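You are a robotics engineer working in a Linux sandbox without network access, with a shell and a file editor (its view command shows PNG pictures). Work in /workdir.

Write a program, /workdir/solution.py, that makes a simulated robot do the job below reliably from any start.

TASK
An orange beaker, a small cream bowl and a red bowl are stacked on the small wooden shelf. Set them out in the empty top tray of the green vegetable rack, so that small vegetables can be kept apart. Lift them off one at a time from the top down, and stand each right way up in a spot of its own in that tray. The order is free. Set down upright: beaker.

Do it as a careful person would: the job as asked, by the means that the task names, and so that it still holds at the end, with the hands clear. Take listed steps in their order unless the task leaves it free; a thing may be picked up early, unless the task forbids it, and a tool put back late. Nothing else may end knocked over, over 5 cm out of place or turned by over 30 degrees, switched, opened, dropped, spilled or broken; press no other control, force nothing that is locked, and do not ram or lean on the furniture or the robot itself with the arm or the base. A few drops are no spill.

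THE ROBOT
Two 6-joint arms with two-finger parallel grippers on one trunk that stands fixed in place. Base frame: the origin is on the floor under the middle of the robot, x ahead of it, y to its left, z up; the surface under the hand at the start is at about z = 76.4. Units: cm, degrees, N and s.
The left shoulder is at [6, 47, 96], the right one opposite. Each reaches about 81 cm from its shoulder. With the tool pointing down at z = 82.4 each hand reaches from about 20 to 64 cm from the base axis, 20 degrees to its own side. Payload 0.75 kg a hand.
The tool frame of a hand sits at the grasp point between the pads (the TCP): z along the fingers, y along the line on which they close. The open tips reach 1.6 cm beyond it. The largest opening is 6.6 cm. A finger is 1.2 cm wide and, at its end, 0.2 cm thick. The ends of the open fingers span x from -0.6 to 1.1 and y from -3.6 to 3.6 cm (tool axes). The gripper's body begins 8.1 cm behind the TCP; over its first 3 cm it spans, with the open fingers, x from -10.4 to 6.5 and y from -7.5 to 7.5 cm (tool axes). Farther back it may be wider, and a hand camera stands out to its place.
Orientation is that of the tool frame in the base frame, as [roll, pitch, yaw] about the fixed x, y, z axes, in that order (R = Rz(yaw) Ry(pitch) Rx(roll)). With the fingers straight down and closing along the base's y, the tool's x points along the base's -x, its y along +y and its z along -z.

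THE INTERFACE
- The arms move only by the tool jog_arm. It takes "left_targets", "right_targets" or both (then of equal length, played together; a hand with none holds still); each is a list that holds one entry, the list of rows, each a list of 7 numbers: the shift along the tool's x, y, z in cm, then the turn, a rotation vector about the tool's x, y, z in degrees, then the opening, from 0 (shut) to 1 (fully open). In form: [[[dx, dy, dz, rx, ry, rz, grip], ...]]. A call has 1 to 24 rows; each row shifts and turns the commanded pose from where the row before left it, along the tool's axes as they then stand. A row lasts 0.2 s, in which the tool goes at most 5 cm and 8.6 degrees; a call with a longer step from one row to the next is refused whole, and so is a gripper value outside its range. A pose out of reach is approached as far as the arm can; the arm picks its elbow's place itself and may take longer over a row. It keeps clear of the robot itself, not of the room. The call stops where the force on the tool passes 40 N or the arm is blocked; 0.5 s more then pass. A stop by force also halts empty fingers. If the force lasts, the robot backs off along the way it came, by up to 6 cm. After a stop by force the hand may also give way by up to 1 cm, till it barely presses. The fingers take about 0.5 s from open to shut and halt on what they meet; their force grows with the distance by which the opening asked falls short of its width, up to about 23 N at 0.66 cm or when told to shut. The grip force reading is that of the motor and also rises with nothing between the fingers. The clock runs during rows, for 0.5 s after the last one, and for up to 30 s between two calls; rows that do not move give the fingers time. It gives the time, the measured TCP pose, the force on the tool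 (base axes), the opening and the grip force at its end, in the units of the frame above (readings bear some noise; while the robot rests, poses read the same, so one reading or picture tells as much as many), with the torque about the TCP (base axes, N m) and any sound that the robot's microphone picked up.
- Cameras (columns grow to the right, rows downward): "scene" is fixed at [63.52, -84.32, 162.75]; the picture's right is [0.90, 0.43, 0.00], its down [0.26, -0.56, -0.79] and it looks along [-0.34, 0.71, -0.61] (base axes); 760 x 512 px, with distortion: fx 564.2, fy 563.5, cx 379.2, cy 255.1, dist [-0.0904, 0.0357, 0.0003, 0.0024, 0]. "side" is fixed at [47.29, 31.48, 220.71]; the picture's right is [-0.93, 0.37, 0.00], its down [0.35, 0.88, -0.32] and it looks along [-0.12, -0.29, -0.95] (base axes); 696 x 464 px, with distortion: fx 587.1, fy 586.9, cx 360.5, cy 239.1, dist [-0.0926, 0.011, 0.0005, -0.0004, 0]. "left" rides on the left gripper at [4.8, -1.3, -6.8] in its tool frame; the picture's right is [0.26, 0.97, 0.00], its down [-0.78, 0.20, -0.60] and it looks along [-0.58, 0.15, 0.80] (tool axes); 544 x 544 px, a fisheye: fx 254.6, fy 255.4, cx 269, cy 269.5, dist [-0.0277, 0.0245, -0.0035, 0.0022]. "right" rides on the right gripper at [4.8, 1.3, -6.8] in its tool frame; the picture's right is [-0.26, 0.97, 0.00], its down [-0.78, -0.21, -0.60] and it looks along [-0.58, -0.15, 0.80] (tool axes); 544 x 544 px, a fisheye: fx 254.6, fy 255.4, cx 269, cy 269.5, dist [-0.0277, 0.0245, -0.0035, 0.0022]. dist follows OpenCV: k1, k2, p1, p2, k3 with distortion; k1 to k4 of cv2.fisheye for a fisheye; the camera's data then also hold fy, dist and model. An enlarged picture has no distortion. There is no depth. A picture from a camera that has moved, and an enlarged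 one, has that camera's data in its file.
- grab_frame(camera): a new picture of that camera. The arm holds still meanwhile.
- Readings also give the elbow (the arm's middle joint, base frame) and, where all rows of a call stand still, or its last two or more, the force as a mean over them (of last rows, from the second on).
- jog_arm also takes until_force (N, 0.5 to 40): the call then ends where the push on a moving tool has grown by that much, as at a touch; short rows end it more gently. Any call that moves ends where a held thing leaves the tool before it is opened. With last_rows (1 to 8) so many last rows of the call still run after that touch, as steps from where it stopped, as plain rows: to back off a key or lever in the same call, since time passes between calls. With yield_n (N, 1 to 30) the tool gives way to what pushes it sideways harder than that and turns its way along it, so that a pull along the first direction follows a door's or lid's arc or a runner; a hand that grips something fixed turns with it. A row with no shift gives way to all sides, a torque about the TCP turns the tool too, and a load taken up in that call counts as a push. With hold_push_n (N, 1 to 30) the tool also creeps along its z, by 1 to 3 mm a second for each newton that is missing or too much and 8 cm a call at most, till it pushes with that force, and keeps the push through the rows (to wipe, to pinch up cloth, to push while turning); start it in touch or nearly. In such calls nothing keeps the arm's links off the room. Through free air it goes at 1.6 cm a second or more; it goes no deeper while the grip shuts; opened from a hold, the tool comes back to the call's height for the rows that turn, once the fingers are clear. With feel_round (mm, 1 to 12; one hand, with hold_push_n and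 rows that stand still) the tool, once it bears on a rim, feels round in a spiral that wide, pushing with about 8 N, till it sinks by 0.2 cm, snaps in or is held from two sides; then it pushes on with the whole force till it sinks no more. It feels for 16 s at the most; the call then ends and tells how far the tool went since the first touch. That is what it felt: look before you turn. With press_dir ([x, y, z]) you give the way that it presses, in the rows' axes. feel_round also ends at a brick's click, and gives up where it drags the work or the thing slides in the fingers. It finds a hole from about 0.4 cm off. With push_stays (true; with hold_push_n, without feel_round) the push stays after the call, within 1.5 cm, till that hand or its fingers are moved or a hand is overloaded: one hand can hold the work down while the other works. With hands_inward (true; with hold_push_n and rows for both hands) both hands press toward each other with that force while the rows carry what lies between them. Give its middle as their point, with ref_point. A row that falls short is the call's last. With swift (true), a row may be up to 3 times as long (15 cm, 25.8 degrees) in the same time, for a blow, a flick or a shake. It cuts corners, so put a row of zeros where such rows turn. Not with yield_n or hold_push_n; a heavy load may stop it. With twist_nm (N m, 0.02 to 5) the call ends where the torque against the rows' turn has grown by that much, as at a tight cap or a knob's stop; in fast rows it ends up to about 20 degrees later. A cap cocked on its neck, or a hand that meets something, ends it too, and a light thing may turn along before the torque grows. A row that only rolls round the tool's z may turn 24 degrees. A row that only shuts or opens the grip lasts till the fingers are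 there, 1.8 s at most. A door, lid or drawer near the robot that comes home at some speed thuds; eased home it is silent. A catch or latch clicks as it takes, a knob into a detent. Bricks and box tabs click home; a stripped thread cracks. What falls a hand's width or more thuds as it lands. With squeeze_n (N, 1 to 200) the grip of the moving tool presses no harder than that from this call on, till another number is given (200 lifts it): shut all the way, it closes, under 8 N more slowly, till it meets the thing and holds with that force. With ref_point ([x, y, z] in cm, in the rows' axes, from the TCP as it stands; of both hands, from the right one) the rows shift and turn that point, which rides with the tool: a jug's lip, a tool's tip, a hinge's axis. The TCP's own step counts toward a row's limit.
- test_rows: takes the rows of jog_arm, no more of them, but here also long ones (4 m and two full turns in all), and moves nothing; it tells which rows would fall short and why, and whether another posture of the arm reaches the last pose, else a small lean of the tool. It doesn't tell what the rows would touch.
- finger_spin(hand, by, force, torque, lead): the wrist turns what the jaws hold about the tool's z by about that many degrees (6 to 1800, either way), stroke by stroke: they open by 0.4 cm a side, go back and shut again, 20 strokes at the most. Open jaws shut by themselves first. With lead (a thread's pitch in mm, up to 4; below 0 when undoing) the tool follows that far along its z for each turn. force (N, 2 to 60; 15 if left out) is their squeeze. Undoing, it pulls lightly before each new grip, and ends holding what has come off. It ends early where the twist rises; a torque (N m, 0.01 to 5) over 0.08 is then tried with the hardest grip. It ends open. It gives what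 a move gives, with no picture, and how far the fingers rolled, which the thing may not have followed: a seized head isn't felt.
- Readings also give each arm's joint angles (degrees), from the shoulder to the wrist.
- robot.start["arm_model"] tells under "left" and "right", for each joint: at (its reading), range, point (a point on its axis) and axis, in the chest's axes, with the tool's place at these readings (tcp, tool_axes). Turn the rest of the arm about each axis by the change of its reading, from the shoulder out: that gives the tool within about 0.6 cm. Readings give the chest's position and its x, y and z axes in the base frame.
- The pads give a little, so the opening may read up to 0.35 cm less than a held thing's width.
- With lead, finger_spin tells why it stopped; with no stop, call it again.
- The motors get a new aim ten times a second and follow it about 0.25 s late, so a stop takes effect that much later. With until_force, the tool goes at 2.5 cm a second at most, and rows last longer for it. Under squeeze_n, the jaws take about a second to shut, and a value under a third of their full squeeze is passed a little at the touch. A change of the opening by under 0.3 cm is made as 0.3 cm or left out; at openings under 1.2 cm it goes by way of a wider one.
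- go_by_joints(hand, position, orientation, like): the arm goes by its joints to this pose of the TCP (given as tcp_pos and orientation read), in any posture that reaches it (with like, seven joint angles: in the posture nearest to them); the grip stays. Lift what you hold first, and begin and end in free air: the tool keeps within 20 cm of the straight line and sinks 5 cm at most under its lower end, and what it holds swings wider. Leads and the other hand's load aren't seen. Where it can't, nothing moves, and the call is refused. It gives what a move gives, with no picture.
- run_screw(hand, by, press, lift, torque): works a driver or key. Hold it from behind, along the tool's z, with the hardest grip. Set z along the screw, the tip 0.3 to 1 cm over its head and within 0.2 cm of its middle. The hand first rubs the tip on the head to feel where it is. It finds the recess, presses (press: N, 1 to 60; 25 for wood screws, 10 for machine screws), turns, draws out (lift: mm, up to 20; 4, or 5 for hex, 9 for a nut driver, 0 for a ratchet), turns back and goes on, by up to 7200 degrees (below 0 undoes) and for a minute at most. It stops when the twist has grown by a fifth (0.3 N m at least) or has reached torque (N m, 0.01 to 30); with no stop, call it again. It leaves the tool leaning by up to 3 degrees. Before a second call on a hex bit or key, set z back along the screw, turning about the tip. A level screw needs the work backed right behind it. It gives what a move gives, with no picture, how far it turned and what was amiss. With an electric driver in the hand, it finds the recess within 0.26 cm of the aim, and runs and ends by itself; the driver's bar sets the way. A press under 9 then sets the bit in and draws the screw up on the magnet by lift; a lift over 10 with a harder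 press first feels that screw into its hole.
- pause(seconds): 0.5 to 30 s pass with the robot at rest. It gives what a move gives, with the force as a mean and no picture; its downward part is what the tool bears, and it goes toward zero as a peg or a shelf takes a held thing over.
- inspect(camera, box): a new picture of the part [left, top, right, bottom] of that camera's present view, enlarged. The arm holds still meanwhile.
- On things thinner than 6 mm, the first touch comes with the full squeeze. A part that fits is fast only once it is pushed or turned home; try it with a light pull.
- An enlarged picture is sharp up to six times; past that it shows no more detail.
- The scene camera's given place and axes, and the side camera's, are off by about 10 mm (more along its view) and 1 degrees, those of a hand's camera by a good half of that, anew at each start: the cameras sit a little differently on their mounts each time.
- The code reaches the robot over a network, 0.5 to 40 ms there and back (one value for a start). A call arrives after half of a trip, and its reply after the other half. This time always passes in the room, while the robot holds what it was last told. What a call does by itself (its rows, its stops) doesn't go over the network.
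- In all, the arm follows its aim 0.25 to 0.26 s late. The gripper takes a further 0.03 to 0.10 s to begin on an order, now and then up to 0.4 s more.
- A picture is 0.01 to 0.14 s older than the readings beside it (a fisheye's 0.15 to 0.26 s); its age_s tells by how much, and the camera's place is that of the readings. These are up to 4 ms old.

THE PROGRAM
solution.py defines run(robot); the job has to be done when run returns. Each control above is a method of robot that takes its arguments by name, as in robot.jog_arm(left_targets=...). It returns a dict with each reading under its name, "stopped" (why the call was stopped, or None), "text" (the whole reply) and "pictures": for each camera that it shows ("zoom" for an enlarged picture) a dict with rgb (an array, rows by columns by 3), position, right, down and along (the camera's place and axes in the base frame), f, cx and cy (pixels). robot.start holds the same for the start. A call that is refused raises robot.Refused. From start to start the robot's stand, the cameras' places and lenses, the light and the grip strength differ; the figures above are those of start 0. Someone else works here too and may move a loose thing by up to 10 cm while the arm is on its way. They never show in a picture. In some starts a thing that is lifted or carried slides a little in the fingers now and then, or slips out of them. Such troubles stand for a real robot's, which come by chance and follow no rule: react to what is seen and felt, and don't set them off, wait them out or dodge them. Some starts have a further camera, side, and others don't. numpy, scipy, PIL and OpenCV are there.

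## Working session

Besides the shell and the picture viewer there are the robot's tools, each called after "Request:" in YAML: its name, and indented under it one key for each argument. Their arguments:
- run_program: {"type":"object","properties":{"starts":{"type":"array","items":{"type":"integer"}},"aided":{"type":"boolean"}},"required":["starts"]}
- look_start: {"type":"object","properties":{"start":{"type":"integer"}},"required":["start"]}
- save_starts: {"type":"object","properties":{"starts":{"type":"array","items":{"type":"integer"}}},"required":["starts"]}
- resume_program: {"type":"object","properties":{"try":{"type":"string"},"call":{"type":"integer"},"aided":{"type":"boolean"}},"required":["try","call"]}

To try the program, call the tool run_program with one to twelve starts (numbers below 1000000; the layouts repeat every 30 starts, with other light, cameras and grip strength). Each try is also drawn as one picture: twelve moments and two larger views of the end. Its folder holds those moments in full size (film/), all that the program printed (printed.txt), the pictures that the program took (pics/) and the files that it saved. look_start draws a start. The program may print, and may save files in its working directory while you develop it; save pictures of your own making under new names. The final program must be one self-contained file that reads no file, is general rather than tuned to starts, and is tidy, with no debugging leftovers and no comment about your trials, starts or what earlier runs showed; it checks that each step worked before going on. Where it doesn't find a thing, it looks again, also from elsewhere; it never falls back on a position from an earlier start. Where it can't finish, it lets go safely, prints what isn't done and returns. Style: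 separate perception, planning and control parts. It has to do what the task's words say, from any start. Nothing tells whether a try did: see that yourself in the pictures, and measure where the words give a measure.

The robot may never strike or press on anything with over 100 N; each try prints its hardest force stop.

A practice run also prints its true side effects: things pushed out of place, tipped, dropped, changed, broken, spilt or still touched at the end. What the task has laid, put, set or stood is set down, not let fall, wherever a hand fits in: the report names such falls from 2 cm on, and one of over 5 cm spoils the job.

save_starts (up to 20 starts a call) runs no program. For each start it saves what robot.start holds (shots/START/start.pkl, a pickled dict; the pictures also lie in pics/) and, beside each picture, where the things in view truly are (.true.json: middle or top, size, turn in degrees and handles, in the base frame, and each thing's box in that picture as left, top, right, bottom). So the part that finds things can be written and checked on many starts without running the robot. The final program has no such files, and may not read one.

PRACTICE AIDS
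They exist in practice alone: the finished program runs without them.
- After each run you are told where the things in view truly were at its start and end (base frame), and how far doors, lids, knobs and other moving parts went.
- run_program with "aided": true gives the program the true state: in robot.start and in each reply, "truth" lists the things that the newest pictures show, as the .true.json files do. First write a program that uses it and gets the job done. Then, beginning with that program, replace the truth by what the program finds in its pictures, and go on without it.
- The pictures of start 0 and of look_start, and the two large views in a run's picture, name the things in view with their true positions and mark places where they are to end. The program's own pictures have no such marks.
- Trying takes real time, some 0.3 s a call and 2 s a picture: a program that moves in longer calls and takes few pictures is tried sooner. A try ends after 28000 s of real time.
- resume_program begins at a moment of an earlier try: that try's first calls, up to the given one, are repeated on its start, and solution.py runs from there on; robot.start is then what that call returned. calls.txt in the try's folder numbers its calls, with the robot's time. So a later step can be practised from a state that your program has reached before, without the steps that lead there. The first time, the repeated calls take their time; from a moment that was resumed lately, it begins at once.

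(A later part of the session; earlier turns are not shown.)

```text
truly, at the end (base frame, cm): beaker middle [38.3, -50.2, 81.4], turned 166.0 degrees; top vegetable tray top [42.0, -31.0, 76.4], turned -90.0 degrees; enamel bowl middle [45.4, -36.4, 79.2], turned 157.0 degrees; enamel bowl middle [41.8, -14.8, 79.4], turned -122.0 degrees; orange lantern button middle [37.6, 36.0, 104.9], slid to -0.0 (shut 0.0, open 0.3); rechargeable lantern middle [42.0, 36.0, 111.8], turned -90.0 degrees; meter key zero middle [53.6, 26.0, 125.4], slid to -0.0 (shut 0.0, open 0.3); meter key clear middle [53.6, 29.5, 125.4], slid to -0.0 (shut 0.0, open 0.3); meter key enter middle [53.6, 22.5, 125.4], slid to -0.0 (shut 0.0, open 0.3); meter key eight middle [53.6, 26.0, 129.1], slid to -0.0 (shut 0.0, open 0.3); meter key seven middle [53.6, 29.5, 129.1], slid to -0.0 (shut 0.0, open 0.3); meter key nine middle [53.6, 22.5, 129.1], slid to -0.0 (shut 0.0, open 0.3); meter key five middle [53.6, 26.0, 132.8], slid to -0.0 (shut 0.0, open 0.3); meter key four middle [53.6, 29.5, 132.8], slid to -0.0 (shut 0.0, open 0.3); meter key six middle [53.6, 22.5, 132.8], slid to -0.0 (shut 0.0, open 0.3); meter key two middle [53.6, 26.0, 136.5], slid to -0.0 (shut 0.0, open 0.3)
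truly, parts that move: orange lantern button slides from 0 (shut) to 3 (open) mm: -0 at the start, -0 to -0 on the way, -0 at the end; battery charge switch turns from 0 (shut) to 50 (open) degrees: -0 at the start, -0 to -0 on the way, -0 at the end; backup power switch turns from 0 (shut) to 50 (open) degrees: -0 at the start, -0 to -0 on the way, -0 at the end; meter key clear slides from 0 (shut) to 3 (open) mm: -0 at the start, -0 to -0 on the way, -0 at the end; geyser thermostat turns from 0 (shut) to 140 (open) degrees: 70 at the start, 70 to 70 on the way, 70 at the end; meter key seven slides from 0 (shut) to 3 (open) mm: -0 at the start, -0 to -0 on the way, -0 at the end; meter key zero slides from 0 (shut) to 3 (open) mm: -0 at the start, -0 to -0 on the way, -0 at the end; laundry breaker turns from 0 (shut) to 50 (open) degrees: 50 at the start, 50 to 50 on the way, 50 at the end
Done.

start 3004: the program ran to its end; ended at 254 s after 221 calls; force stops 0; side effects: none; picture: runs/045_start3004/film.png
truly, at the start (base frame, cm): beaker middle [39.0, 23.0, 92.9], turned -90.0 degrees; top vegetable tray top [42.0, -21.0, 76.4], turned -90.0 degrees; enamel bowl middle [39.0, 23.0, 90.0], turned -90.0 degrees; enamel bowl middle [39.0, 23.0, 89.5], turned -90.0 degrees; kitchen light switch middle [57.8, 20.0, 130.0], turned to 50.0 degrees (shut 0.0, open 50.0); meter key enter middle [53.6, 32.5, 125.4], slid to -0.0 (shut 0.0, open 0.3); orange lantern button middle [37.6, 46.0, 104.9], slid to -0.0 (shut 0.0, open 0.3); green lantern button middle [50.1, 30.5, 89.5], slid to -0.0 (shut 0.0, open 0.3); rechargeable lantern middle [54.5, 30.5, 96.4], turned -90.0 degrees; rechargeable lantern middle [42.0, 46.0, 111.8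], turned -90.0 degrees; meter key six middle [53.6, 32.5, 132.8], slid to -0.0 (shut 0.0, open 0.3); meter key three middle [53.6, 32.5, 136.5], slid to -0.0 (shut 0.0, open 0.3); galley light switch middle [57.8, 20.0, 142.0], turned to 50.0 degrees (shut 0.0, open 50.0)
truly, at the end (base frame, cm): beaker middle [38.3, -40.2, 81.4], turned -150.0 degrees; top vegetable tray top [42.0, -21.0, 76.4], turned -90.0 degrees; enamel bowl middle [45.9, -27.8, 79.2], turned 98.0 degrees; enamel bowl middle [43.3, -6.5, 79.4], turned -131.0 degrees; orange lantern button middle [37.6, 46.0, 104.9], slid to -0.0 (shut 0.0, open 0.3); rechargeable lantern middle [42.0, 46.0, 111.8], turned -90.0 degrees; meter key six middle [53.6, 32.5, 132.8], slid to -0.0 (shut 0.0, open 0.3); green lantern button middle [50.1, 30.5, 89.5], slid to -0.0 (shut 0.0, open 0.3); meter key three middle [53.6, 32.5, 136.5], slid to -0.0 (shut 0.0, open 0.3); rechargeable lantern middle [54.5, 30.5, 96.4], turned -90.0 degrees; kitchen light switch middle [57.8, 20.0, 130.0], turned to 50.0 degrees (shut 0.0, open 50.0)
truly, parts that move: kitchen light switch turns from 0 (shut) to 50 (open) degrees: 50 at the start, 50 to 50 on the way, 50 at the end; meter key enter slides from 0 (shut) to 3 (open) mm: -0 at the start, -0 to -0 on the way, -0 at the end; orange lantern button slides from 0 (shut) to 3 (open) mm: -0 at the start, -0 to -0 on the way, -0 at the end; green lantern button slides from 0 (shut) to 3 (open) mm: -0 at the start, -0 to -0 on the way, -0 at the end; meter key six slides from 0 (shut) to 3 (open) mm: -0 at the start, -0 to -0 on the way, -0 at the end; meter key three slides from 0 (shut) to 3 (open) mm: -0 at the start, -0 to -0 on the way, -0 at the end; galley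 light switch turns from 0 (shut) to 50 (open) degrees: 50 at the start, 50 to 50 on the way, 50 at the end; battery charge switch turns from 0 (shut) to 50 (open) degrees: -0 at the start, -0 to -0 on the way, -0 at the end
Moved: the cream bowl is no longer where its grip was planned
Done.

start 3005: the program ran to its end; ended at 243 s after 223 calls; force stops 0; side effects: none; picture: runs/045_start3005/film.png
truly, at the start (base frame, cm): beaker middle [39.0, 18.0, 92.9], turned -90.0 degrees; top vegetable tray top [42.0, -26.0, 76.4], turned -90.0 degrees; enamel bowl middle [39.0, 18.0, 90.0], turned -90.0 degrees; enamel bowl middle [39.0, 18.0, 89.5], turned -90.0 degrees; meter key enter middle [53.6, 27.5, 125.4], slid to -0.0 (shut 0.0, open 0.3); rechargeable lantern middle [42.0, 41.0, 111.8], turned -90.0 degrees; meter key nine middle [53.6, 27.5, 129.1], slid to -0.0 (shut 0.0, open 0.3); kitchen light switch middle [57.8, 15.0, 130.0], turned to 50.0 degrees (shut 0.0, open 50.0); meter key zero middle [53.6, 31.0, 125.4], slid to -0.0 (shut 0.0, open 0.3); green lantern button middle [50.1, 25.5, 89.5], slid to -0.0 (shut 0.0, open 0.3); rechargeable lantern middle [54.5, 25.5, 96.4], turned -90.0 degrees; meter key eight middle [53.6, 31.0, 129.1], slid to -0.0 (shut 0.0, open 0.3); meter key six middle [53.6, 27.5, 132.8], slid to -0.0 (shut 0.0, open 0.3); meter key clear middle [53.6, 34.5, 125.4], slid to -0.0 (shut 0.0, open 0.3); meter key five middle [53.6, 31.0, 132.8], slid to -0.0 (shut 0.0, open 0.3); meter key seven middle [53.6, 34.5, 129.1], slid to -0.0 (shut 0.0, open 0.3)
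truly, at the end (base frame, cm): beaker middle [37.5, -45.8, 81.4], turned -158.0 degrees; top vegetable tray top [42.0, -26.0, 76.4], turned -90.0 degrees; enamel bowl middle [44.3, -31.7, 79.2], turned -139.0 degrees; enamel bowl middle [41.9, -14.1, 79.4], turned 167.0 degrees; rechargeable lantern middle [42.0, 41.0, 111.8], turned -90.0 degrees; meter key enter middle [53.6, 27.5, 125.4], slid to -0.0 (shut 0.0, open 0.3); meter key zero middle [53.6, 31.0, 125.4], slid to -0.0 (shut 0.0, open 0.3); meter key clear middle [53.6, 34.5, 125.4], slid to -0.0 (shut 0.0, open 0.3); meter key nine middle [53.6, 27.5, 129.1], slid to -0.0 (shut 0.0, open 0.3); meter key eight middle [53.6, 31.0, 129.1], slid to -0.0 (shut 0.0, open 0.3); meter key seven middle [53.6, 34.5, 129.1], slid to -0.0 (shut 0.0, open 0.3); meter key six middle [53.6, 27.5, 132.8], slid to -0.0 (shut 0.0, open 0.3); meter key five middle [53.6, 31.0, 132.8], slid to -0.0 (shut 0.0, open 0.3); meter key four middle [53.6, 34.5, 132.8], slid to -0.0 (shut 0.0, open 0.3); meter key three middle [53.6, 27.5, 136.5], slid to -0.0 (shut 0.0, open 0.3); green lantern button middle [50.1, 25.5, 89.5], slid to -0.0 (shut 0.0, open 0.3)
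truly, parts that move: meter key enter slides from 0 (shut) to 3 (open) mm: -0 at the start, -0 to -0 on the way, -0 at the end; meter key nine slides from 0 (shut) to 3 (open) mm: -0 at the start, -0 to -0 on the way, -0 at the end; kitchen light switch turns from 0 (shut) to 50 (open) degrees: 50 at the start, 50 to 50 on the way, 50 at the end; meter key zero slides from 0 (shut) to 3 (open) mm: -0 at the start, -0 to -0 on the way, -0 at the end; green lantern button slides from 0 (shut) to 3 (open) mm: -0 at the start, -0 to -0 on the way, -0 at the end; meter key eight slides from 0 (shut) to 3 (open) mm: -0 at the start, -0 to -0 on the way, -0 at the end; meter key six slides from 0 (shut) to 3 (open) mm: -0 at the start, -0 to -0 on the way, -0 at the end; meter key clear slides from 0 (shut) to 3 (open) mm: -0 at the start, -0 to -0 on the way, -0 at the end
Moved: the cream bowl is no longer where its grip was planned
Done.

start 3006: the program ran to its end; ended at 188 s after 158 calls; force stops 0; side effects: none; picture: runs/045_start3006/film.png
truly, at the start (base frame, cm): beaker middle [39.0, 13.0, 92.9], turned -90.0 degrees; top vegetable tray top [42.0, -31.0, 76.4], turned -90.0 degrees; enamel bowl middle [39.0, 13.0, 90.0], turned -90.0 degrees; enamel bowl middle [39.0, 13.0, 89.5], turned -90.0 degrees; orange lantern button middle [37.6, 36.0, 104.9], slid to -0.0 (shut 0.0, open 0.3); rechargeable lantern middle [42.0, 36.0, 111.8], turned -90.0 degrees; battery charge switch middle [31.8, 51.0, 93.0], turned to -0.0 degrees (shut 0.0, open 50.0); backup power switch middle [31.8, 57.0, 93.0], turned to -0.0 degrees (shut 0.0, open 50.0); meter key clear middle [53.6, 29.5, 125.4], slid to -0.0 (shut 0.0, open 0.3); meter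 key seven middle [53.6, 29.5, 129.1], slid to -0.0 (shut 0.0, open 0.3); meter key zero middle [53.6, 26.0, 125.4], slid to -0.0 (shut 0.0, open 0.3); meter key four middle [53.6, 29.5, 132.8], slid to -0.0 (shut 0.0, open 0.3); meter key eight middle [53.6, 26.0, 129.1], slid to -0.0 (shut 0.0, open 0.3); meter key enter middle [53.6, 22.5, 125.4], slid to -0.0 (shut 0.0, open 0.3); meter key five middle [53.6, 26.0, 132.8], slid to -0.0 (shut 0.0, open 0.3); meter key one middle [53.6, 29.5, 136.5], slid to -0.0 (shut 0.0, open 0.3)
truly, at the end (base frame, cm): beaker middle [38.3, -51.1, 81.4], turned -162.0 degrees; top vegetable tray top [42.0, -31.0, 76.4], turned -90.0 degrees; enamel bowl middle [43.6, -37.0, 79.2], turned 175.0 degrees; enamel bowl middle [41.8, -15.6, 79.4], turned -111.0 degrees; orange lantern button middle [37.6, 36.0, 104.9], slid to -0.0 (shut 0.0, open 0.3); rechargeable lantern middle [42.0, 36.0, 111.8], turned -90.0 degrees; battery charge switch middle [31.8, 51.0, 93.0], turned to -0.0 degrees (shut 0.0, open 50.0); meter key zero middle [53.6, 26.0, 125.4], slid to -0.0 (shut 0.0, open 0.3); meter key clear middle [53.6, 29.5, 125.4], slid to -0.0 (shut 0.0, open 0.3); meter key enter middle [53.6, 22.5, 125.4], slid to -0.0 (shut 0.0, open 0.3); meter key eight middle [53.6, 26.0, 129.1], slid to -0.0 (shut 0.0, open 0.3); meter key seven middle [53.6, 29.5, 129.1], slid to -0.0 (shut 0.0, open 0.3); meter key nine middle [53.6, 22.5, 129.1], slid to -0.0 (shut 0.0, open 0.3); backup power switch middle [31.8, 57.0, 93.0], turned to -0.0 degrees (shut 0.0, open 50.0); meter key five middle [53.6, 26.0, 132.8], slid to -0.0 (shut 0.0, open 0.3); meter key four middle [53.6, 29.5, 132.8], slid to -0.0 (shut 0.0, open 0.3)
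truly, parts that move: orange lantern button slides from 0 (shut) to 3 (open) mm: -0 at the start, -0 to -0 on the way, -0 at the end; battery charge switch turns from 0 (shut) to 50 (open) degrees: -0 at the start, -0 to -0 on the way, -0 at the end; backup power switch turns from 0 (shut) to 50 (open) degrees: -0 at the start, -0 to -0 on the way, -0 at the end; meter key clear slides from 0 (shut) to 3 (open) mm: -0 at the start, -0 to -0 on the way, -0 at the end; meter key seven slides from 0 (shut) to 3 (open) mm: -0 at the start, -0 to -0 on the way, -0 at the end; meter key zero slides from 0 (shut) to 3 (open) mm: -0 at the start, -0 to -0 on the way, -0 at the end; meter key four slides from 0 (shut) to 3 (open) mm: -0 at the start, -0 to -0 on the way, -0 at the end; meter key eight slides from 0 (shut) to 3 (open) mm: -0 at the start, -0 to -0 on the way, -0 at the end
Done.

start 3007: the program ran to its end; ended at 234 s after 212 calls; force stops 0; side effects: none; picture: runs/045_start3007/film.png
truly, at the start (base frame, cm): beaker middle [39.0, 23.0, 92.9], turned -90.0 degrees; top vegetable tray top [42.0, -21.0, 76.4], turned -90.0 degrees; enamel bowl middle [39.0, 23.0, 90.0], turned -90.0 degrees; enamel bowl middle [39.0, 23.0, 89.5], turned -90.0 degrees; meter key enter middle [53.6, 32.5, 125.4], slid to -0.0 (shut 0.0, open 0.3); orange lantern button middle [37.6, 46.0, 104.9], slid to -0.0 (shut 0.0, open 0.3); kitchen light switch middle [57.8, 20.0, 130.0], turned to 50.0 degrees (shut 0.0, open 50.0); rechargeable lantern middle [42.0, 46.0, 111.8], turned -90.0 degrees; meter key nine middle [53.6, 32.5, 129.1], slid to -0.0 (shut 0.0, open 0.3); meter key zero middle [53.6, 36.0, 125.4], slid to -0.0 (shut 0.0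, open 0.3); green lantern button middle [50.1, 30.5, 89.5], slid to -0.0 (shut 0.0, open 0.3); rechargeable lantern middle [54.5, 30.5, 96.4], turned -90.0 degrees; meter key six middle [53.6, 32.5, 132.8], slid to -0.0 (shut 0.0, open 0.3); meter key clear middle [53.6, 39.5, 125.4], slid to -0.0 (shut 0.0, open 0.3); meter key three middle [53.6, 32.5, 136.5], slid to -0.0 (shut 0.0, open 0.3); galley light switch middle [57.8, 20.0, 142.0], turned to 50.0 degrees (shut 0.0, open 50.0)
truly, at the end (base frame, cm): beaker middle [37.3, -40.3, 81.4], turned -142.0 degrees; top vegetable tray top [42.0, -21.0, 76.4], turned -90.0 degrees; enamel bowl middle [43.1, -26.3, 79.2], turned 170.0 degrees; enamel bowl middle [43.2, -8.3, 79.4], turned -130.0 degrees; orange lantern button middle [37.6, 46.0, 104.9], slid to -0.0 (shut 0.0, open 0.3); rechargeable lantern middle [42.0, 46.0, 111.8], turned -90.0 degrees; meter key enter middle [53.6, 32.5, 125.4], slid to -0.0 (shut 0.0, open 0.3); meter key nine middle [53.6, 32.5, 129.1], slid to -0.0 (shut 0.0, open 0.3); meter key six middle [53.6, 32.5, 132.8], slid to -0.0 (shut 0.0, open 0.3); green lantern button middle [50.1, 30.5, 89.5], slid to -0.0 (shut 0.0, open 0.3); meter key three middle [53.6, 32.5, 136.5], slid to -0.0 (shut 0.0, open 0.3); kitchen light switch middle [57.8, 20.0, 130.0], turned to 50.0 degrees (shut 0.0, open 50.0); rechargeable lantern middle [54.5, 30.5, 96.4], turned -90.0 degrees
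truly, parts that move: meter key enter slides from 0 (shut) to 3 (open) mm: -0 at the start, -0 to -0 on the way, -0 at the end; orange lantern button slides from 0 (shut) to 3 (open) mm: -0 at the start, -0 to -0 on the way, -0 at the end; kitchen light switch turns from 0 (shut) to 50 (open) degrees: 50 at the start, 50 to 50 on the way, 50 at the end; meter key nine slides from 0 (shut) to 3 (open) mm: -0 at the start, -0 to -0 on the way, -0 at the end; meter key zero slides from 0 (shut) to 3 (open) mm: -0 at the start, -0 to -0 on the way, -0 at the end; green lantern button slides from 0 (shut) to 3 (open) mm: -0 at the start, -0 to -0 on the way, -0 at the end; meter key six slides from 0 (shut) to 3 (open) mm: -0 at the start, -0 to -0 on the way, -0 at the end; meter key clear slides from 0 (shut) to 3 (open) mm: -0 at the start, -0 to -0 on the way, -0 at the end
Done.

start 3008: the program ran to its end; ended at 239 s after 209 calls; force stops 0; side effects: none; picture: runs/045_start3008/film.png
truly, at the start (base frame, cm): beaker middle [39.0, 18.0, 92.9], turned -90.0 degrees; top vegetable tray top [42.0, -26.0, 76.4], turned -90.0 degrees; enamel bowl middle [39.0, 18.0, 90.0], turned -90.0 degrees; enamel bowl middle [39.0, 18.0, 89.5], turned -90.0 degrees; meter key enter middle [53.6, 27.5, 125.4], slid to -0.0 (shut 0.0, open 0.3); kitchen light switch middle [57.8, 15.0, 130.0], turned to 50.0 degrees (shut 0.0, open 50.0); orange lantern button middle [37.6, 41.0, 104.9], slid to -0.0 (shut 0.0, open 0.3); meter key nine middle [53.6, 27.5, 129.1], slid to -0.0 (shut 0.0, open 0.3); rechargeable lantern middle [42.0, 41.0, 111.8], turned -90.0 degrees; meter key zero middle [53.6, 31.0, 125.4], slid to -0.0 (shut 0.0, open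 0.3); green lantern button middle [50.1, 25.5, 89.5], slid to -0.0 (shut 0.0, open 0.3); rechargeable lantern middle [54.5, 25.5, 96.4], turned -90.0 degrees; meter key six middle [53.6, 27.5, 132.8], slid to -0.0 (shut 0.0, open 0.3); meter key eight middle [53.6, 31.0, 129.1], slid to -0.0 (shut 0.0, open 0.3); meter key clear middle [53.6, 34.5, 125.4], slid to -0.0 (shut 0.0, open 0.3); meter key five middle [53.6, 31.0, 132.8], slid to -0.0 (shut 0.0, open 0.3)
truly, at the end (base frame, cm): beaker middle [37.4, -45.7, 81.4], turned 167.0 degrees; top vegetable tray top [42.0, -26.0, 76.4], turned -90.0 degrees; enamel bowl middle [43.6, -32.3, 79.2], turned -164.0 degrees; enamel bowl middle [42.0, -14.4, 79.4], turned 164.0 degrees; rechargeable lantern middle [42.0, 41.0, 111.8], turned -90.0 degrees; meter key enter middle [53.6, 27.5, 125.4], slid to -0.0 (shut 0.0, open 0.3); meter key zero middle [53.6, 31.0, 125.4], slid to -0.0 (shut 0.0, open 0.3); meter key clear middle [53.6, 34.5, 125.4], slid to -0.0 (shut 0.0, open 0.3); meter key nine middle [53.6, 27.5, 129.1], slid to -0.0 (shut 0.0, open 0.3); meter key eight middle [53.6, 31.0, 129.1], slid to -0.0 (shut 0.0, open 0.3); meter key seven middle [53.6, 34.5, 129.1], slid to -0.0 (shut 0.0, open 0.3); meter key six middle [53.6, 27.5, 132.8], slid to -0.0 (shut 0.0, open 0.3); meter key five middle [53.6, 31.0, 132.8], slid to -0.0 (shut 0.0, open 0.3); meter key four middle [53.6, 34.5, 132.8], slid to -0.0 (shut 0.0, open 0.3); meter key three middle [53.6, 27.5, 136.5], slid to -0.0 (shut 0.0, open 0.3); meter key two middle [53.6, 31.0, 136.5], slid to -0.0 (shut 0.0, open 0.3)
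truly, parts that move: meter key enter slides from 0 (shut) to 3 (open) mm: -0 at the start, -0 to -0 on the way, -0 at the end; kitchen light switch turns from 0 (shut) to 50 (open) degrees: 50 at the start, 50 to 50 on the way, 50 at the end; orange lantern button slides from 0 (shut) to 3 (open) mm: -0 at the start, -0 to -0 on the way, -0 at the end; meter key nine slides from 0 (shut) to 3 (open) mm: -0 at the start, -0 to -0 on the way, -0 at the end; meter key zero slides from 0 (shut) to 3 (open) mm: -0 at the start, -0 to -0 on the way, -0 at the end; green lantern button slides from 0 (shut) to 3 (open) mm: -0 at the start, -0 to -0 on the way, -0 at the end; meter key six slides from 0 (shut) to 3 (open) mm: -0 at the start, -0 to -0 on the way, -0 at the end; meter key eight slides from 0 (shut) to 3 (open) mm: -0 at the start, -0 to -0 on the way, -0 at the end
Trouble: the cream bowl is not where it was
Done.

start 3009: the program ran to its end; ended at 192 s after 161 calls; force stops 0; side effects: none; picture: runs/045_start3009/film.png
truly, at the start (base frame, cm): beaker middle [39.0, 13.0, 92.9], turned -90.0 degrees; top vegetable tray top [42.0, -31.0, 76.4], turned -90.0 degrees; enamel bowl middle [39.0, 13.0, 90.0], turned -90.0 degrees; enamel bowl middle [39.0, 13.0, 89.5], turned -90.0 degrees; rechargeable lantern middle [42.0, 36.0, 111.8], turned -90.0 degrees; battery charge switch middle [31.8, 51.0, 93.0], turned to -0.0 degrees (shut 0.0, open 50.0); backup power switch middle [31.8, 57.0, 93.0], turned to -0.0 degrees (shut 0.0, open 50.0); meter key clear middle [53.6, 29.5, 125.4], slid to -0.0 (shut 0.0, open 0.3); meter key seven middle [53.6, 29.5, 129.1], slid to -0.0 (shut 0.0, open 0.3); laundry breaker middle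 [51.2, 52.2, 139.5], turned to 50.0 degrees (shut 0.0, open 50.0); meter key zero middle [53.6, 26.0, 125.4], slid to -0.0 (shut 0.0, open 0.3); lights breaker middle [51.2, 57.5, 139.5], turned to 50.0 degrees (shut 0.0, open 50.0); meter key four middle [53.6, 29.5, 132.8], slid to -0.0 (shut 0.0, open 0.3); meter key eight middle [53.6, 26.0, 129.1], slid to -0.0 (shut 0.0, open 0.3); geyser thermostat middle [53.9, 70.0, 108.5], turned to 70.0 degrees (shut 0.0, open 140.0); meter key enter middle [53.6, 22.5, 125.4], slid to -0.0 (shut 0.0, open 0.3)
truly, at the end (base frame, cm): beaker middle [37.7, -51.2, 81.4], turned 165.0 degrees; top vegetable tray top [42.0, -31.0, 76.4], turned -90.0 degrees; enamel bowl middle [44.0, -36.7, 79.2], turned 151.0 degrees; enamel bowl middle [42.1, -16.1, 79.4], turned -112.0 degrees; orange lantern button middle [37.6, 36.0, 104.9], slid to -0.0 (shut 0.0, open 0.3); rechargeable lantern middle [42.0, 36.0, 111.8], turned -90.0 degrees; meter key zero middle [53.6, 26.0, 125.4], slid to -0.0 (shut 0.0, open 0.3); meter key clear middle [53.6, 29.5, 125.4], slid to -0.0 (shut 0.0, open 0.3); meter key enter middle [53.6, 22.5, 125.4], slid to -0.0 (shut 0.0, open 0.3); meter key eight middle [53.6, 26.0, 129.1], slid to -0.0 (shut 0.0, open 0.3); meter key seven middle [53.6, 29.5, 129.1], slid to -0.0 (shut 0.0, open 0.3); meter key nine middle [53.6, 22.5, 129.1], slid to -0.0 (shut 0.0, open 0.3); meter key five middle [53.6, 26.0, 132.8], slid to -0.0 (shut 0.0, open 0.3); meter key four middle [53.6, 29.5, 132.8], slid to -0.0 (shut 0.0, open 0.3); meter key six middle [53.6, 22.5, 132.8], slid to -0.0 (shut 0.0, open 0.3); meter key two middle [53.6, 26.0, 136.5], slid to -0.0 (shut 0.0, open 0.3)
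truly, parts that move: battery charge switch turns from 0 (shut) to 50 (open) degrees: -0 at the start, -0 to -0 on the way, -0 at the end; backup power switch turns from 0 (shut) to 50 (open) degrees: -0 at the start, -0 to -0 on the way, -0 at the end; meter key clear slides from 0 (shut) to 3 (open) mm: -0 at the start, -0 to -0 on the way, -0 at the end; meter key seven slides from 0 (shut) to 3 (open) mm: -0 at the start, -0 to -0 on the way, -0 at the end; laundry breaker turns from 0 (shut) to 50 (open) degrees: 50 at the start, 50 to 50 on the way, 50 at the end; meter key zero slides from 0 (shut) to 3 (open) mm: -0 at the start, -0 to -0 on the way, -0 at the end; lights breaker turns from 0 (shut) to 50 (open) degrees: 50 at the start, 50 to 50 on the way, 50 at the end; meter key four slides from 0 (shut) to 3 (open) mm: -0 at the start, -0 to -0 on the way, -0 at the end
Done.

start 3010: the program ran to its end; ended at 250 s after 215 calls; force stops 0; side effects: none; picture: runs/045_start3010/film.png
truly, at the start (base frame, cm): beaker middle [39.0, 23.0, 92.9], turned -90.0 degrees; top vegetable tray top [42.0, -21.0, 76.4], turned -90.0 degrees; enamel bowl middle [39.0, 23.0, 90.0], turned -90.0 degrees; enamel bowl middle [39.0, 23.0, 89.5], turned -90.0 degrees; meter key enter middle [53.6, 32.5, 125.4], slid to -0.0 (shut 0.0, open 0.3); orange lantern button middle [37.6, 46.0, 104.9], slid to -0.0 (shut 0.0, open 0.3); rechargeable lantern middle [42.0, 46.0, 111.8], turned -90.0 degrees; meter key nine middle [53.6, 32.5, 129.1], slid to -0.0 (shut 0.0, open 0.3); kitchen light switch middle [57.8, 20.0, 130.0], turned to 50.0 degrees (shut 0.0, open 50.0); meter key zero middle [53.6, 36.0, 125.4], slid to -0.0 (shut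 0.0, open 0.3); green lantern button middle [50.1, 30.5, 89.5], slid to -0.0 (shut 0.0, open 0.3); rechargeable lantern middle [54.5, 30.5, 96.4], turned -90.0 degrees; meter key eight middle [53.6, 36.0, 129.1], slid to -0.0 (shut 0.0, open 0.3); meter key six middle [53.6, 32.5, 132.8], slid to -0.0 (shut 0.0, open 0.3); meter key clear middle [53.6, 39.5, 125.4], slid to -0.0 (shut 0.0, open 0.3); meter key five middle [53.6, 36.0, 132.8], slid to -0.0 (shut 0.0, open 0.3)
truly, at the end (base frame, cm): beaker middle [37.5, -40.2, 81.4], turned -141.0 degrees; top vegetable tray top [42.0, -21.0, 76.4], turned -90.0 degrees; enamel bowl middle [45.0, -27.4, 79.2], turned 156.0 degrees; enamel bowl middle [43.8, -7.4, 79.4], turned -132.0 degrees; rechargeable lantern middle [42.0, 46.0, 111.8], turned -90.0 degrees; meter key enter middle [53.6, 32.5, 125.4], slid to -0.0 (shut 0.0, open 0.3); meter key zero middle [53.6, 36.0, 125.4], slid to -0.0 (shut 0.0, open 0.3); meter key nine middle [53.6, 32.5, 129.1], slid to -0.0 (shut 0.0, open 0.3); meter key clear middle [53.6, 39.5, 125.4], slid to -0.0 (shut 0.0, open 0.3); meter key eight middle [53.6, 36.0, 129.1], slid to -0.0 (shut 0.0, open 0.3); meter key six middle [53.6, 32.5, 132.8], slid to -0.0 (shut 0.0, open 0.3); meter key seven middle [53.6, 39.5, 129.1], slid to -0.0 (shut 0.0, open 0.3); meter key five middle [53.6, 36.0, 132.8], slid to -0.0 (shut 0.0, open 0.3); meter key four middle [53.6, 39.5, 132.8], slid to -0.0 (shut 0.0, open 0.3); meter key three middle [53.6, 32.5, 136.5], slid to -0.0 (shut 0.0, open 0.3); green lantern button middle [50.1, 30.5, 89.5], slid to -0.0 (shut 0.0, open 0.3)
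truly, parts that move: meter key enter slides from 0 (shut) to 3 (open) mm: -0 at the start, -0 to -0 on the way, -0 at the end; orange lantern button slides from 0 (shut) to 3 (open) mm: -0 at the start, -0 to -0 on the way, -0 at the end; meter key nine slides from 0 (shut) to 3 (open) mm: -0 at the start, -0 to -0 on the way, -0 at the end; kitchen light switch turns from 0 (shut) to 50 (open) degrees: 50 at the start, 50 to 50 on the way, 50 at the end; meter key zero slides from 0 (shut) to 3 (open) mm: -0 at the start, -0 to -0 on the way, -0 at the end; green lantern button slides from 0 (shut) to 3 (open) mm: -0 at the start, -0 to -0 on the way, -0 at the end; meter key eight slides from 0 (shut) to 3 (open) mm: -0 at the start, -0 to -0 on the way, -0 at the end; meter key six slides from 0 (shut) to 3 (open) mm: -0 at the start, -0 to -0 on the way, -0 at the end
Moved: the cream bowl is no longer where its grip was planned
Done.

start 3011: the program ran to its end; ended at 238 s after 220 calls; force stops 0; side effects: none; picture: runs/045_start3011/film.png
truly, at the start (base frame, cm): beaker middle [39.0, 18.0, 92.9], turned -90.0 degrees; top vegetable tray top [42.0, -26.0, 76.4], turned -90.0 degrees; enamel bowl middle [39.0, 18.0, 90.0], turned -90.0 degrees; enamel bowl middle [39.0, 18.0, 89.5], turned -90.0 degrees; kitchen light switch middle [57.8, 15.0, 130.0], turned to 50.0 degrees (shut 0.0, open 50.0); meter key enter middle [53.6, 27.5, 125.4], slid to -0.0 (shut 0.0, open 0.3); meter key nine middle [53.6, 27.5, 129.1], slid to -0.0 (shut 0.0, open 0.3); orange lantern button middle [37.6, 41.0, 104.9], slid to -0.0 (shut 0.0, open 0.3); meter key zero middle [53.6, 31.0, 125.4], slid to -0.0 (shut 0.0, open 0.3); green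 lantern button middle [50.1, 25.5, 89.5], slid to -0.0 (shut 0.0, open 0.3); rechargeable lantern middle [42.0, 41.0, 111.8], turned -90.0 degrees; rechargeable lantern middle [54.5, 25.5, 96.4], turned -90.0 degrees; meter key six middle [53.6, 27.5, 132.8], slid to -0.0 (shut 0.0, open 0.3); meter key eight middle [53.6, 31.0, 129.1], slid to -0.0 (shut 0.0, open 0.3); meter key clear middle [53.6, 34.5, 125.4], slid to -0.0 (shut 0.0, open 0.3); meter key three middle [53.6, 27.5, 136.5], slid to -0.0 (shut 0.0, open 0.3)
truly, at the end (base frame, cm): beaker middle [37.6, -45.5, 81.4], turned -156.0 degrees; top vegetable tray top [42.0, -26.0, 76.4], turned -90.0 degrees; enamel bowl middle [44.0, -31.9, 79.2], turned 168.0 degrees; enamel bowl middle [40.6, -16.2, 79.4], turned 171.0 degrees; rechargeable lantern middle [42.0, 41.0, 111.8], turned -90.0 degrees; meter key enter middle [53.6, 27.5, 125.4], slid to -0.0 (shut 0.0, open 0.3); meter key zero middle [53.6, 31.0, 125.4], slid to -0.0 (shut 0.0, open 0.3); meter key clear middle [53.6, 34.5, 125.4], slid to -0.0 (shut 0.0, open 0.3); meter key nine middle [53.6, 27.5, 129.1], slid to -0.0 (shut 0.0, open 0.3); meter key eight middle [53.6, 31.0, 129.1], slid to -0.0 (shut 0.0, open 0.3); meter key seven middle [53.6, 34.5, 129.1], slid to -0.0 (shut 0.0, open 0.3); meter key six middle [53.6, 27.5, 132.8], slid to -0.0 (shut 0.0, open 0.3); meter key five middle [53.6, 31.0, 132.8], slid to -0.0 (shut 0.0, open 0.3); meter key three middle [53.6, 27.5, 136.5], slid to -0.0 (shut 0.0, open 0.3); green lantern button middle [50.1, 25.5, 89.5], slid to -0.0 (shut 0.0, open 0.3); rechargeable lantern middle [54.5, 25.5, 96.4], turned -90.0 degrees
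truly, parts that move: kitchen light switch turns from 0 (shut) to 50 (open) degrees: 50 at the start, 50 to 50 on the way, 50 at the end; meter key enter slides from 0 (shut) to 3 (open) mm: -0 at the start, -0 to -0 on the way, -0 at the end; meter key nine slides from 0 (shut) to 3 (open) mm: -0 at the start, -0 to -0 on the way, -0 at the end; orange lantern button slides from 0 (shut) to 3 (open) mm: -0 at the start, -0 to -0 on the way, -0 at the end; meter key zero slides from 0 (shut) to 3 (open) mm: -0 at the start, -0 to -0 on the way, -0 at the end; green lantern button slides from 0 (shut) to 3 (open) mm: -0 at the start, -0 to -0 on the way, -0 at the end; meter key six slides from 0 (shut) to 3 (open) mm: -0 at the start, -0 to -0 on the way, -0 at the end; meter key eight slides from 0 (shut) to 3 (open) mm: -0 at the start, -0 to -0 on the way, -0 at the end
Trouble: no hand can bring the beaker to a free spot
Done.
```

```bash
cd /workdir && md5sum solution.py final_v4.py && python3 -c "import ast;ast.parse(open('solution.py').read());print('ok')" && grep -nE "open\(|pickle|truth|imread|imwrite|\.save\(" solution.py; ls runs | tail -14; ls runs/045_start3011
```

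```text
8d037a5ce7820ca839f1751f5cc9d060  solution.py
8d037a5ce7820ca839f1751f5cc9d060  final_v4.py
ok
044_start2007
044_start5049
045_start3000
045_start3001
045_start3002
045_start3003
045_start3004
045_start3005
045_start3006
045_start3007
045_start3008
045_start3009
045_start3010
045_start3011
calls.txt
film
film.png
pics
printed.txt
solution.py
```

```bash
cd /workdir && for d in runs/045_*; do echo "== $d"; cat $d/printed.txt; done
```

```text
== runs/045_start3000
Moved: the beaker is no longer where its grip was planned
Done.
== runs/045_start3001
Moved: the cream bowl is no longer where its grip was planned
Done.
== runs/045_start3002
Moved: the cream bowl is no longer where its grip was planned
Done.
== runs/045_start3003
Done.
== runs/045_start3004
Moved: the cream bowl is no longer where its grip was planned
Done.
== runs/045_start3005
Moved: the cream bowl is no longer where its grip was planned
Done.
== runs/045_start3006
Done.
== runs/045_start3007
Done.
== runs/045_start3008
Trouble: the cream bowl is not where it was
Done.
== runs/045_start3009
Done.
== runs/045_start3010
Moved: the cream bowl is no longer where its grip was planned
Done.
== runs/045_start3011
Trouble: no hand can bring the beaker to a free spot
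Done.
```

View /workdir/runs/045_start3011/film.png

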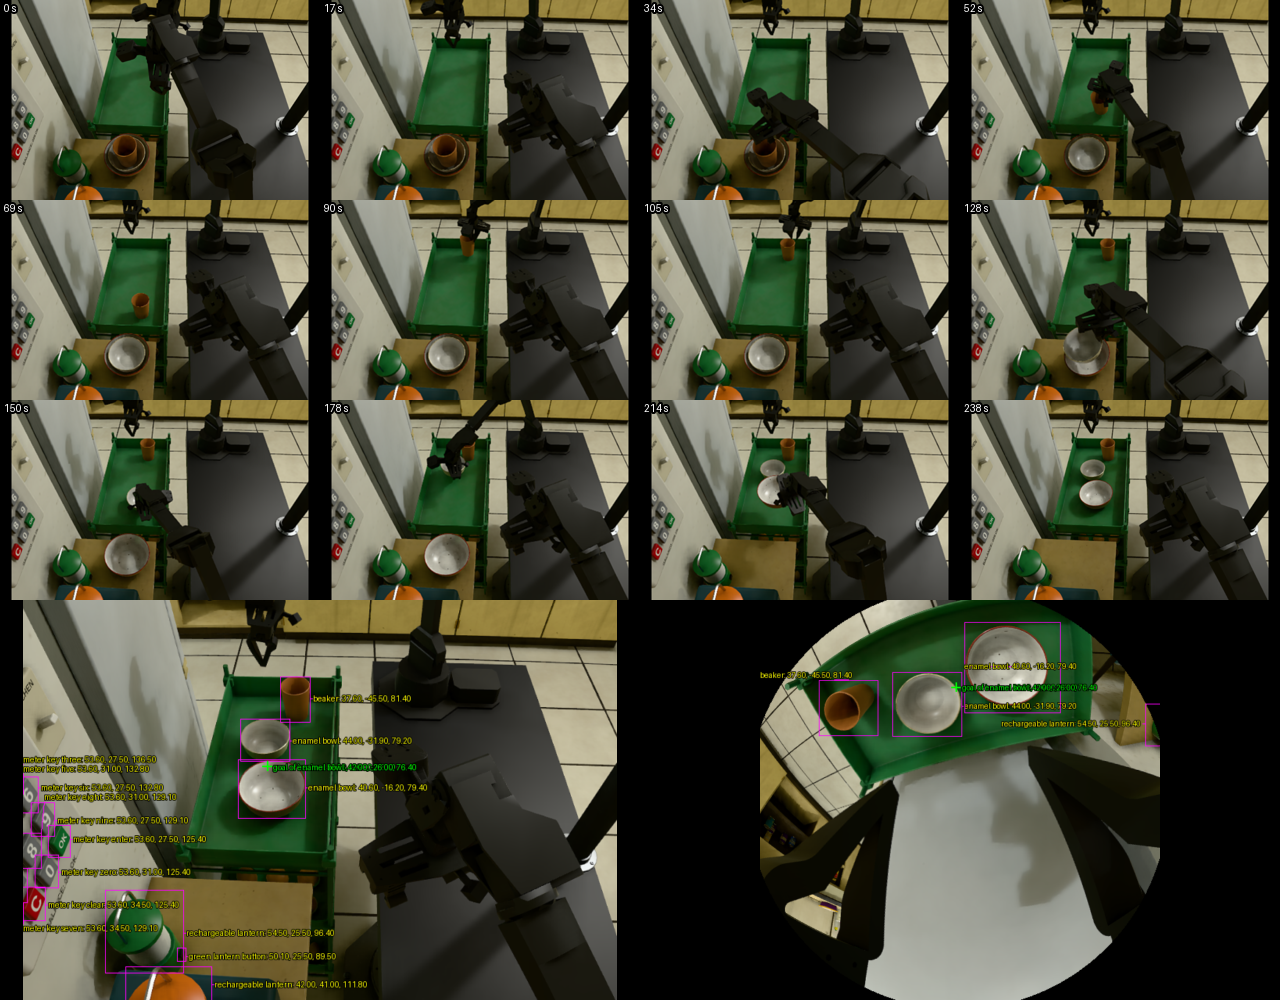

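View /workdir/runs/045_start3008/film.png

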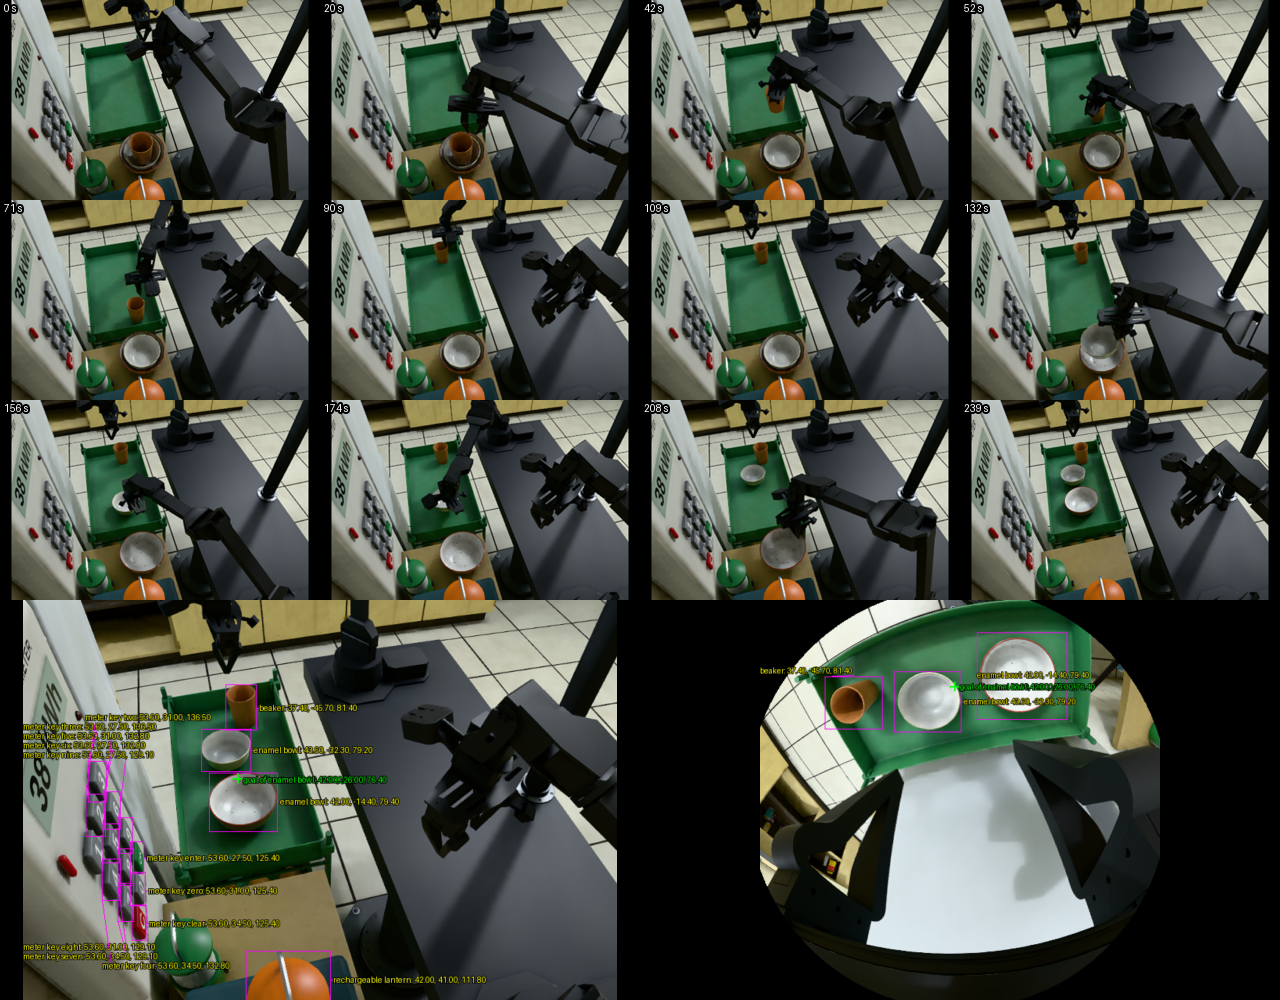

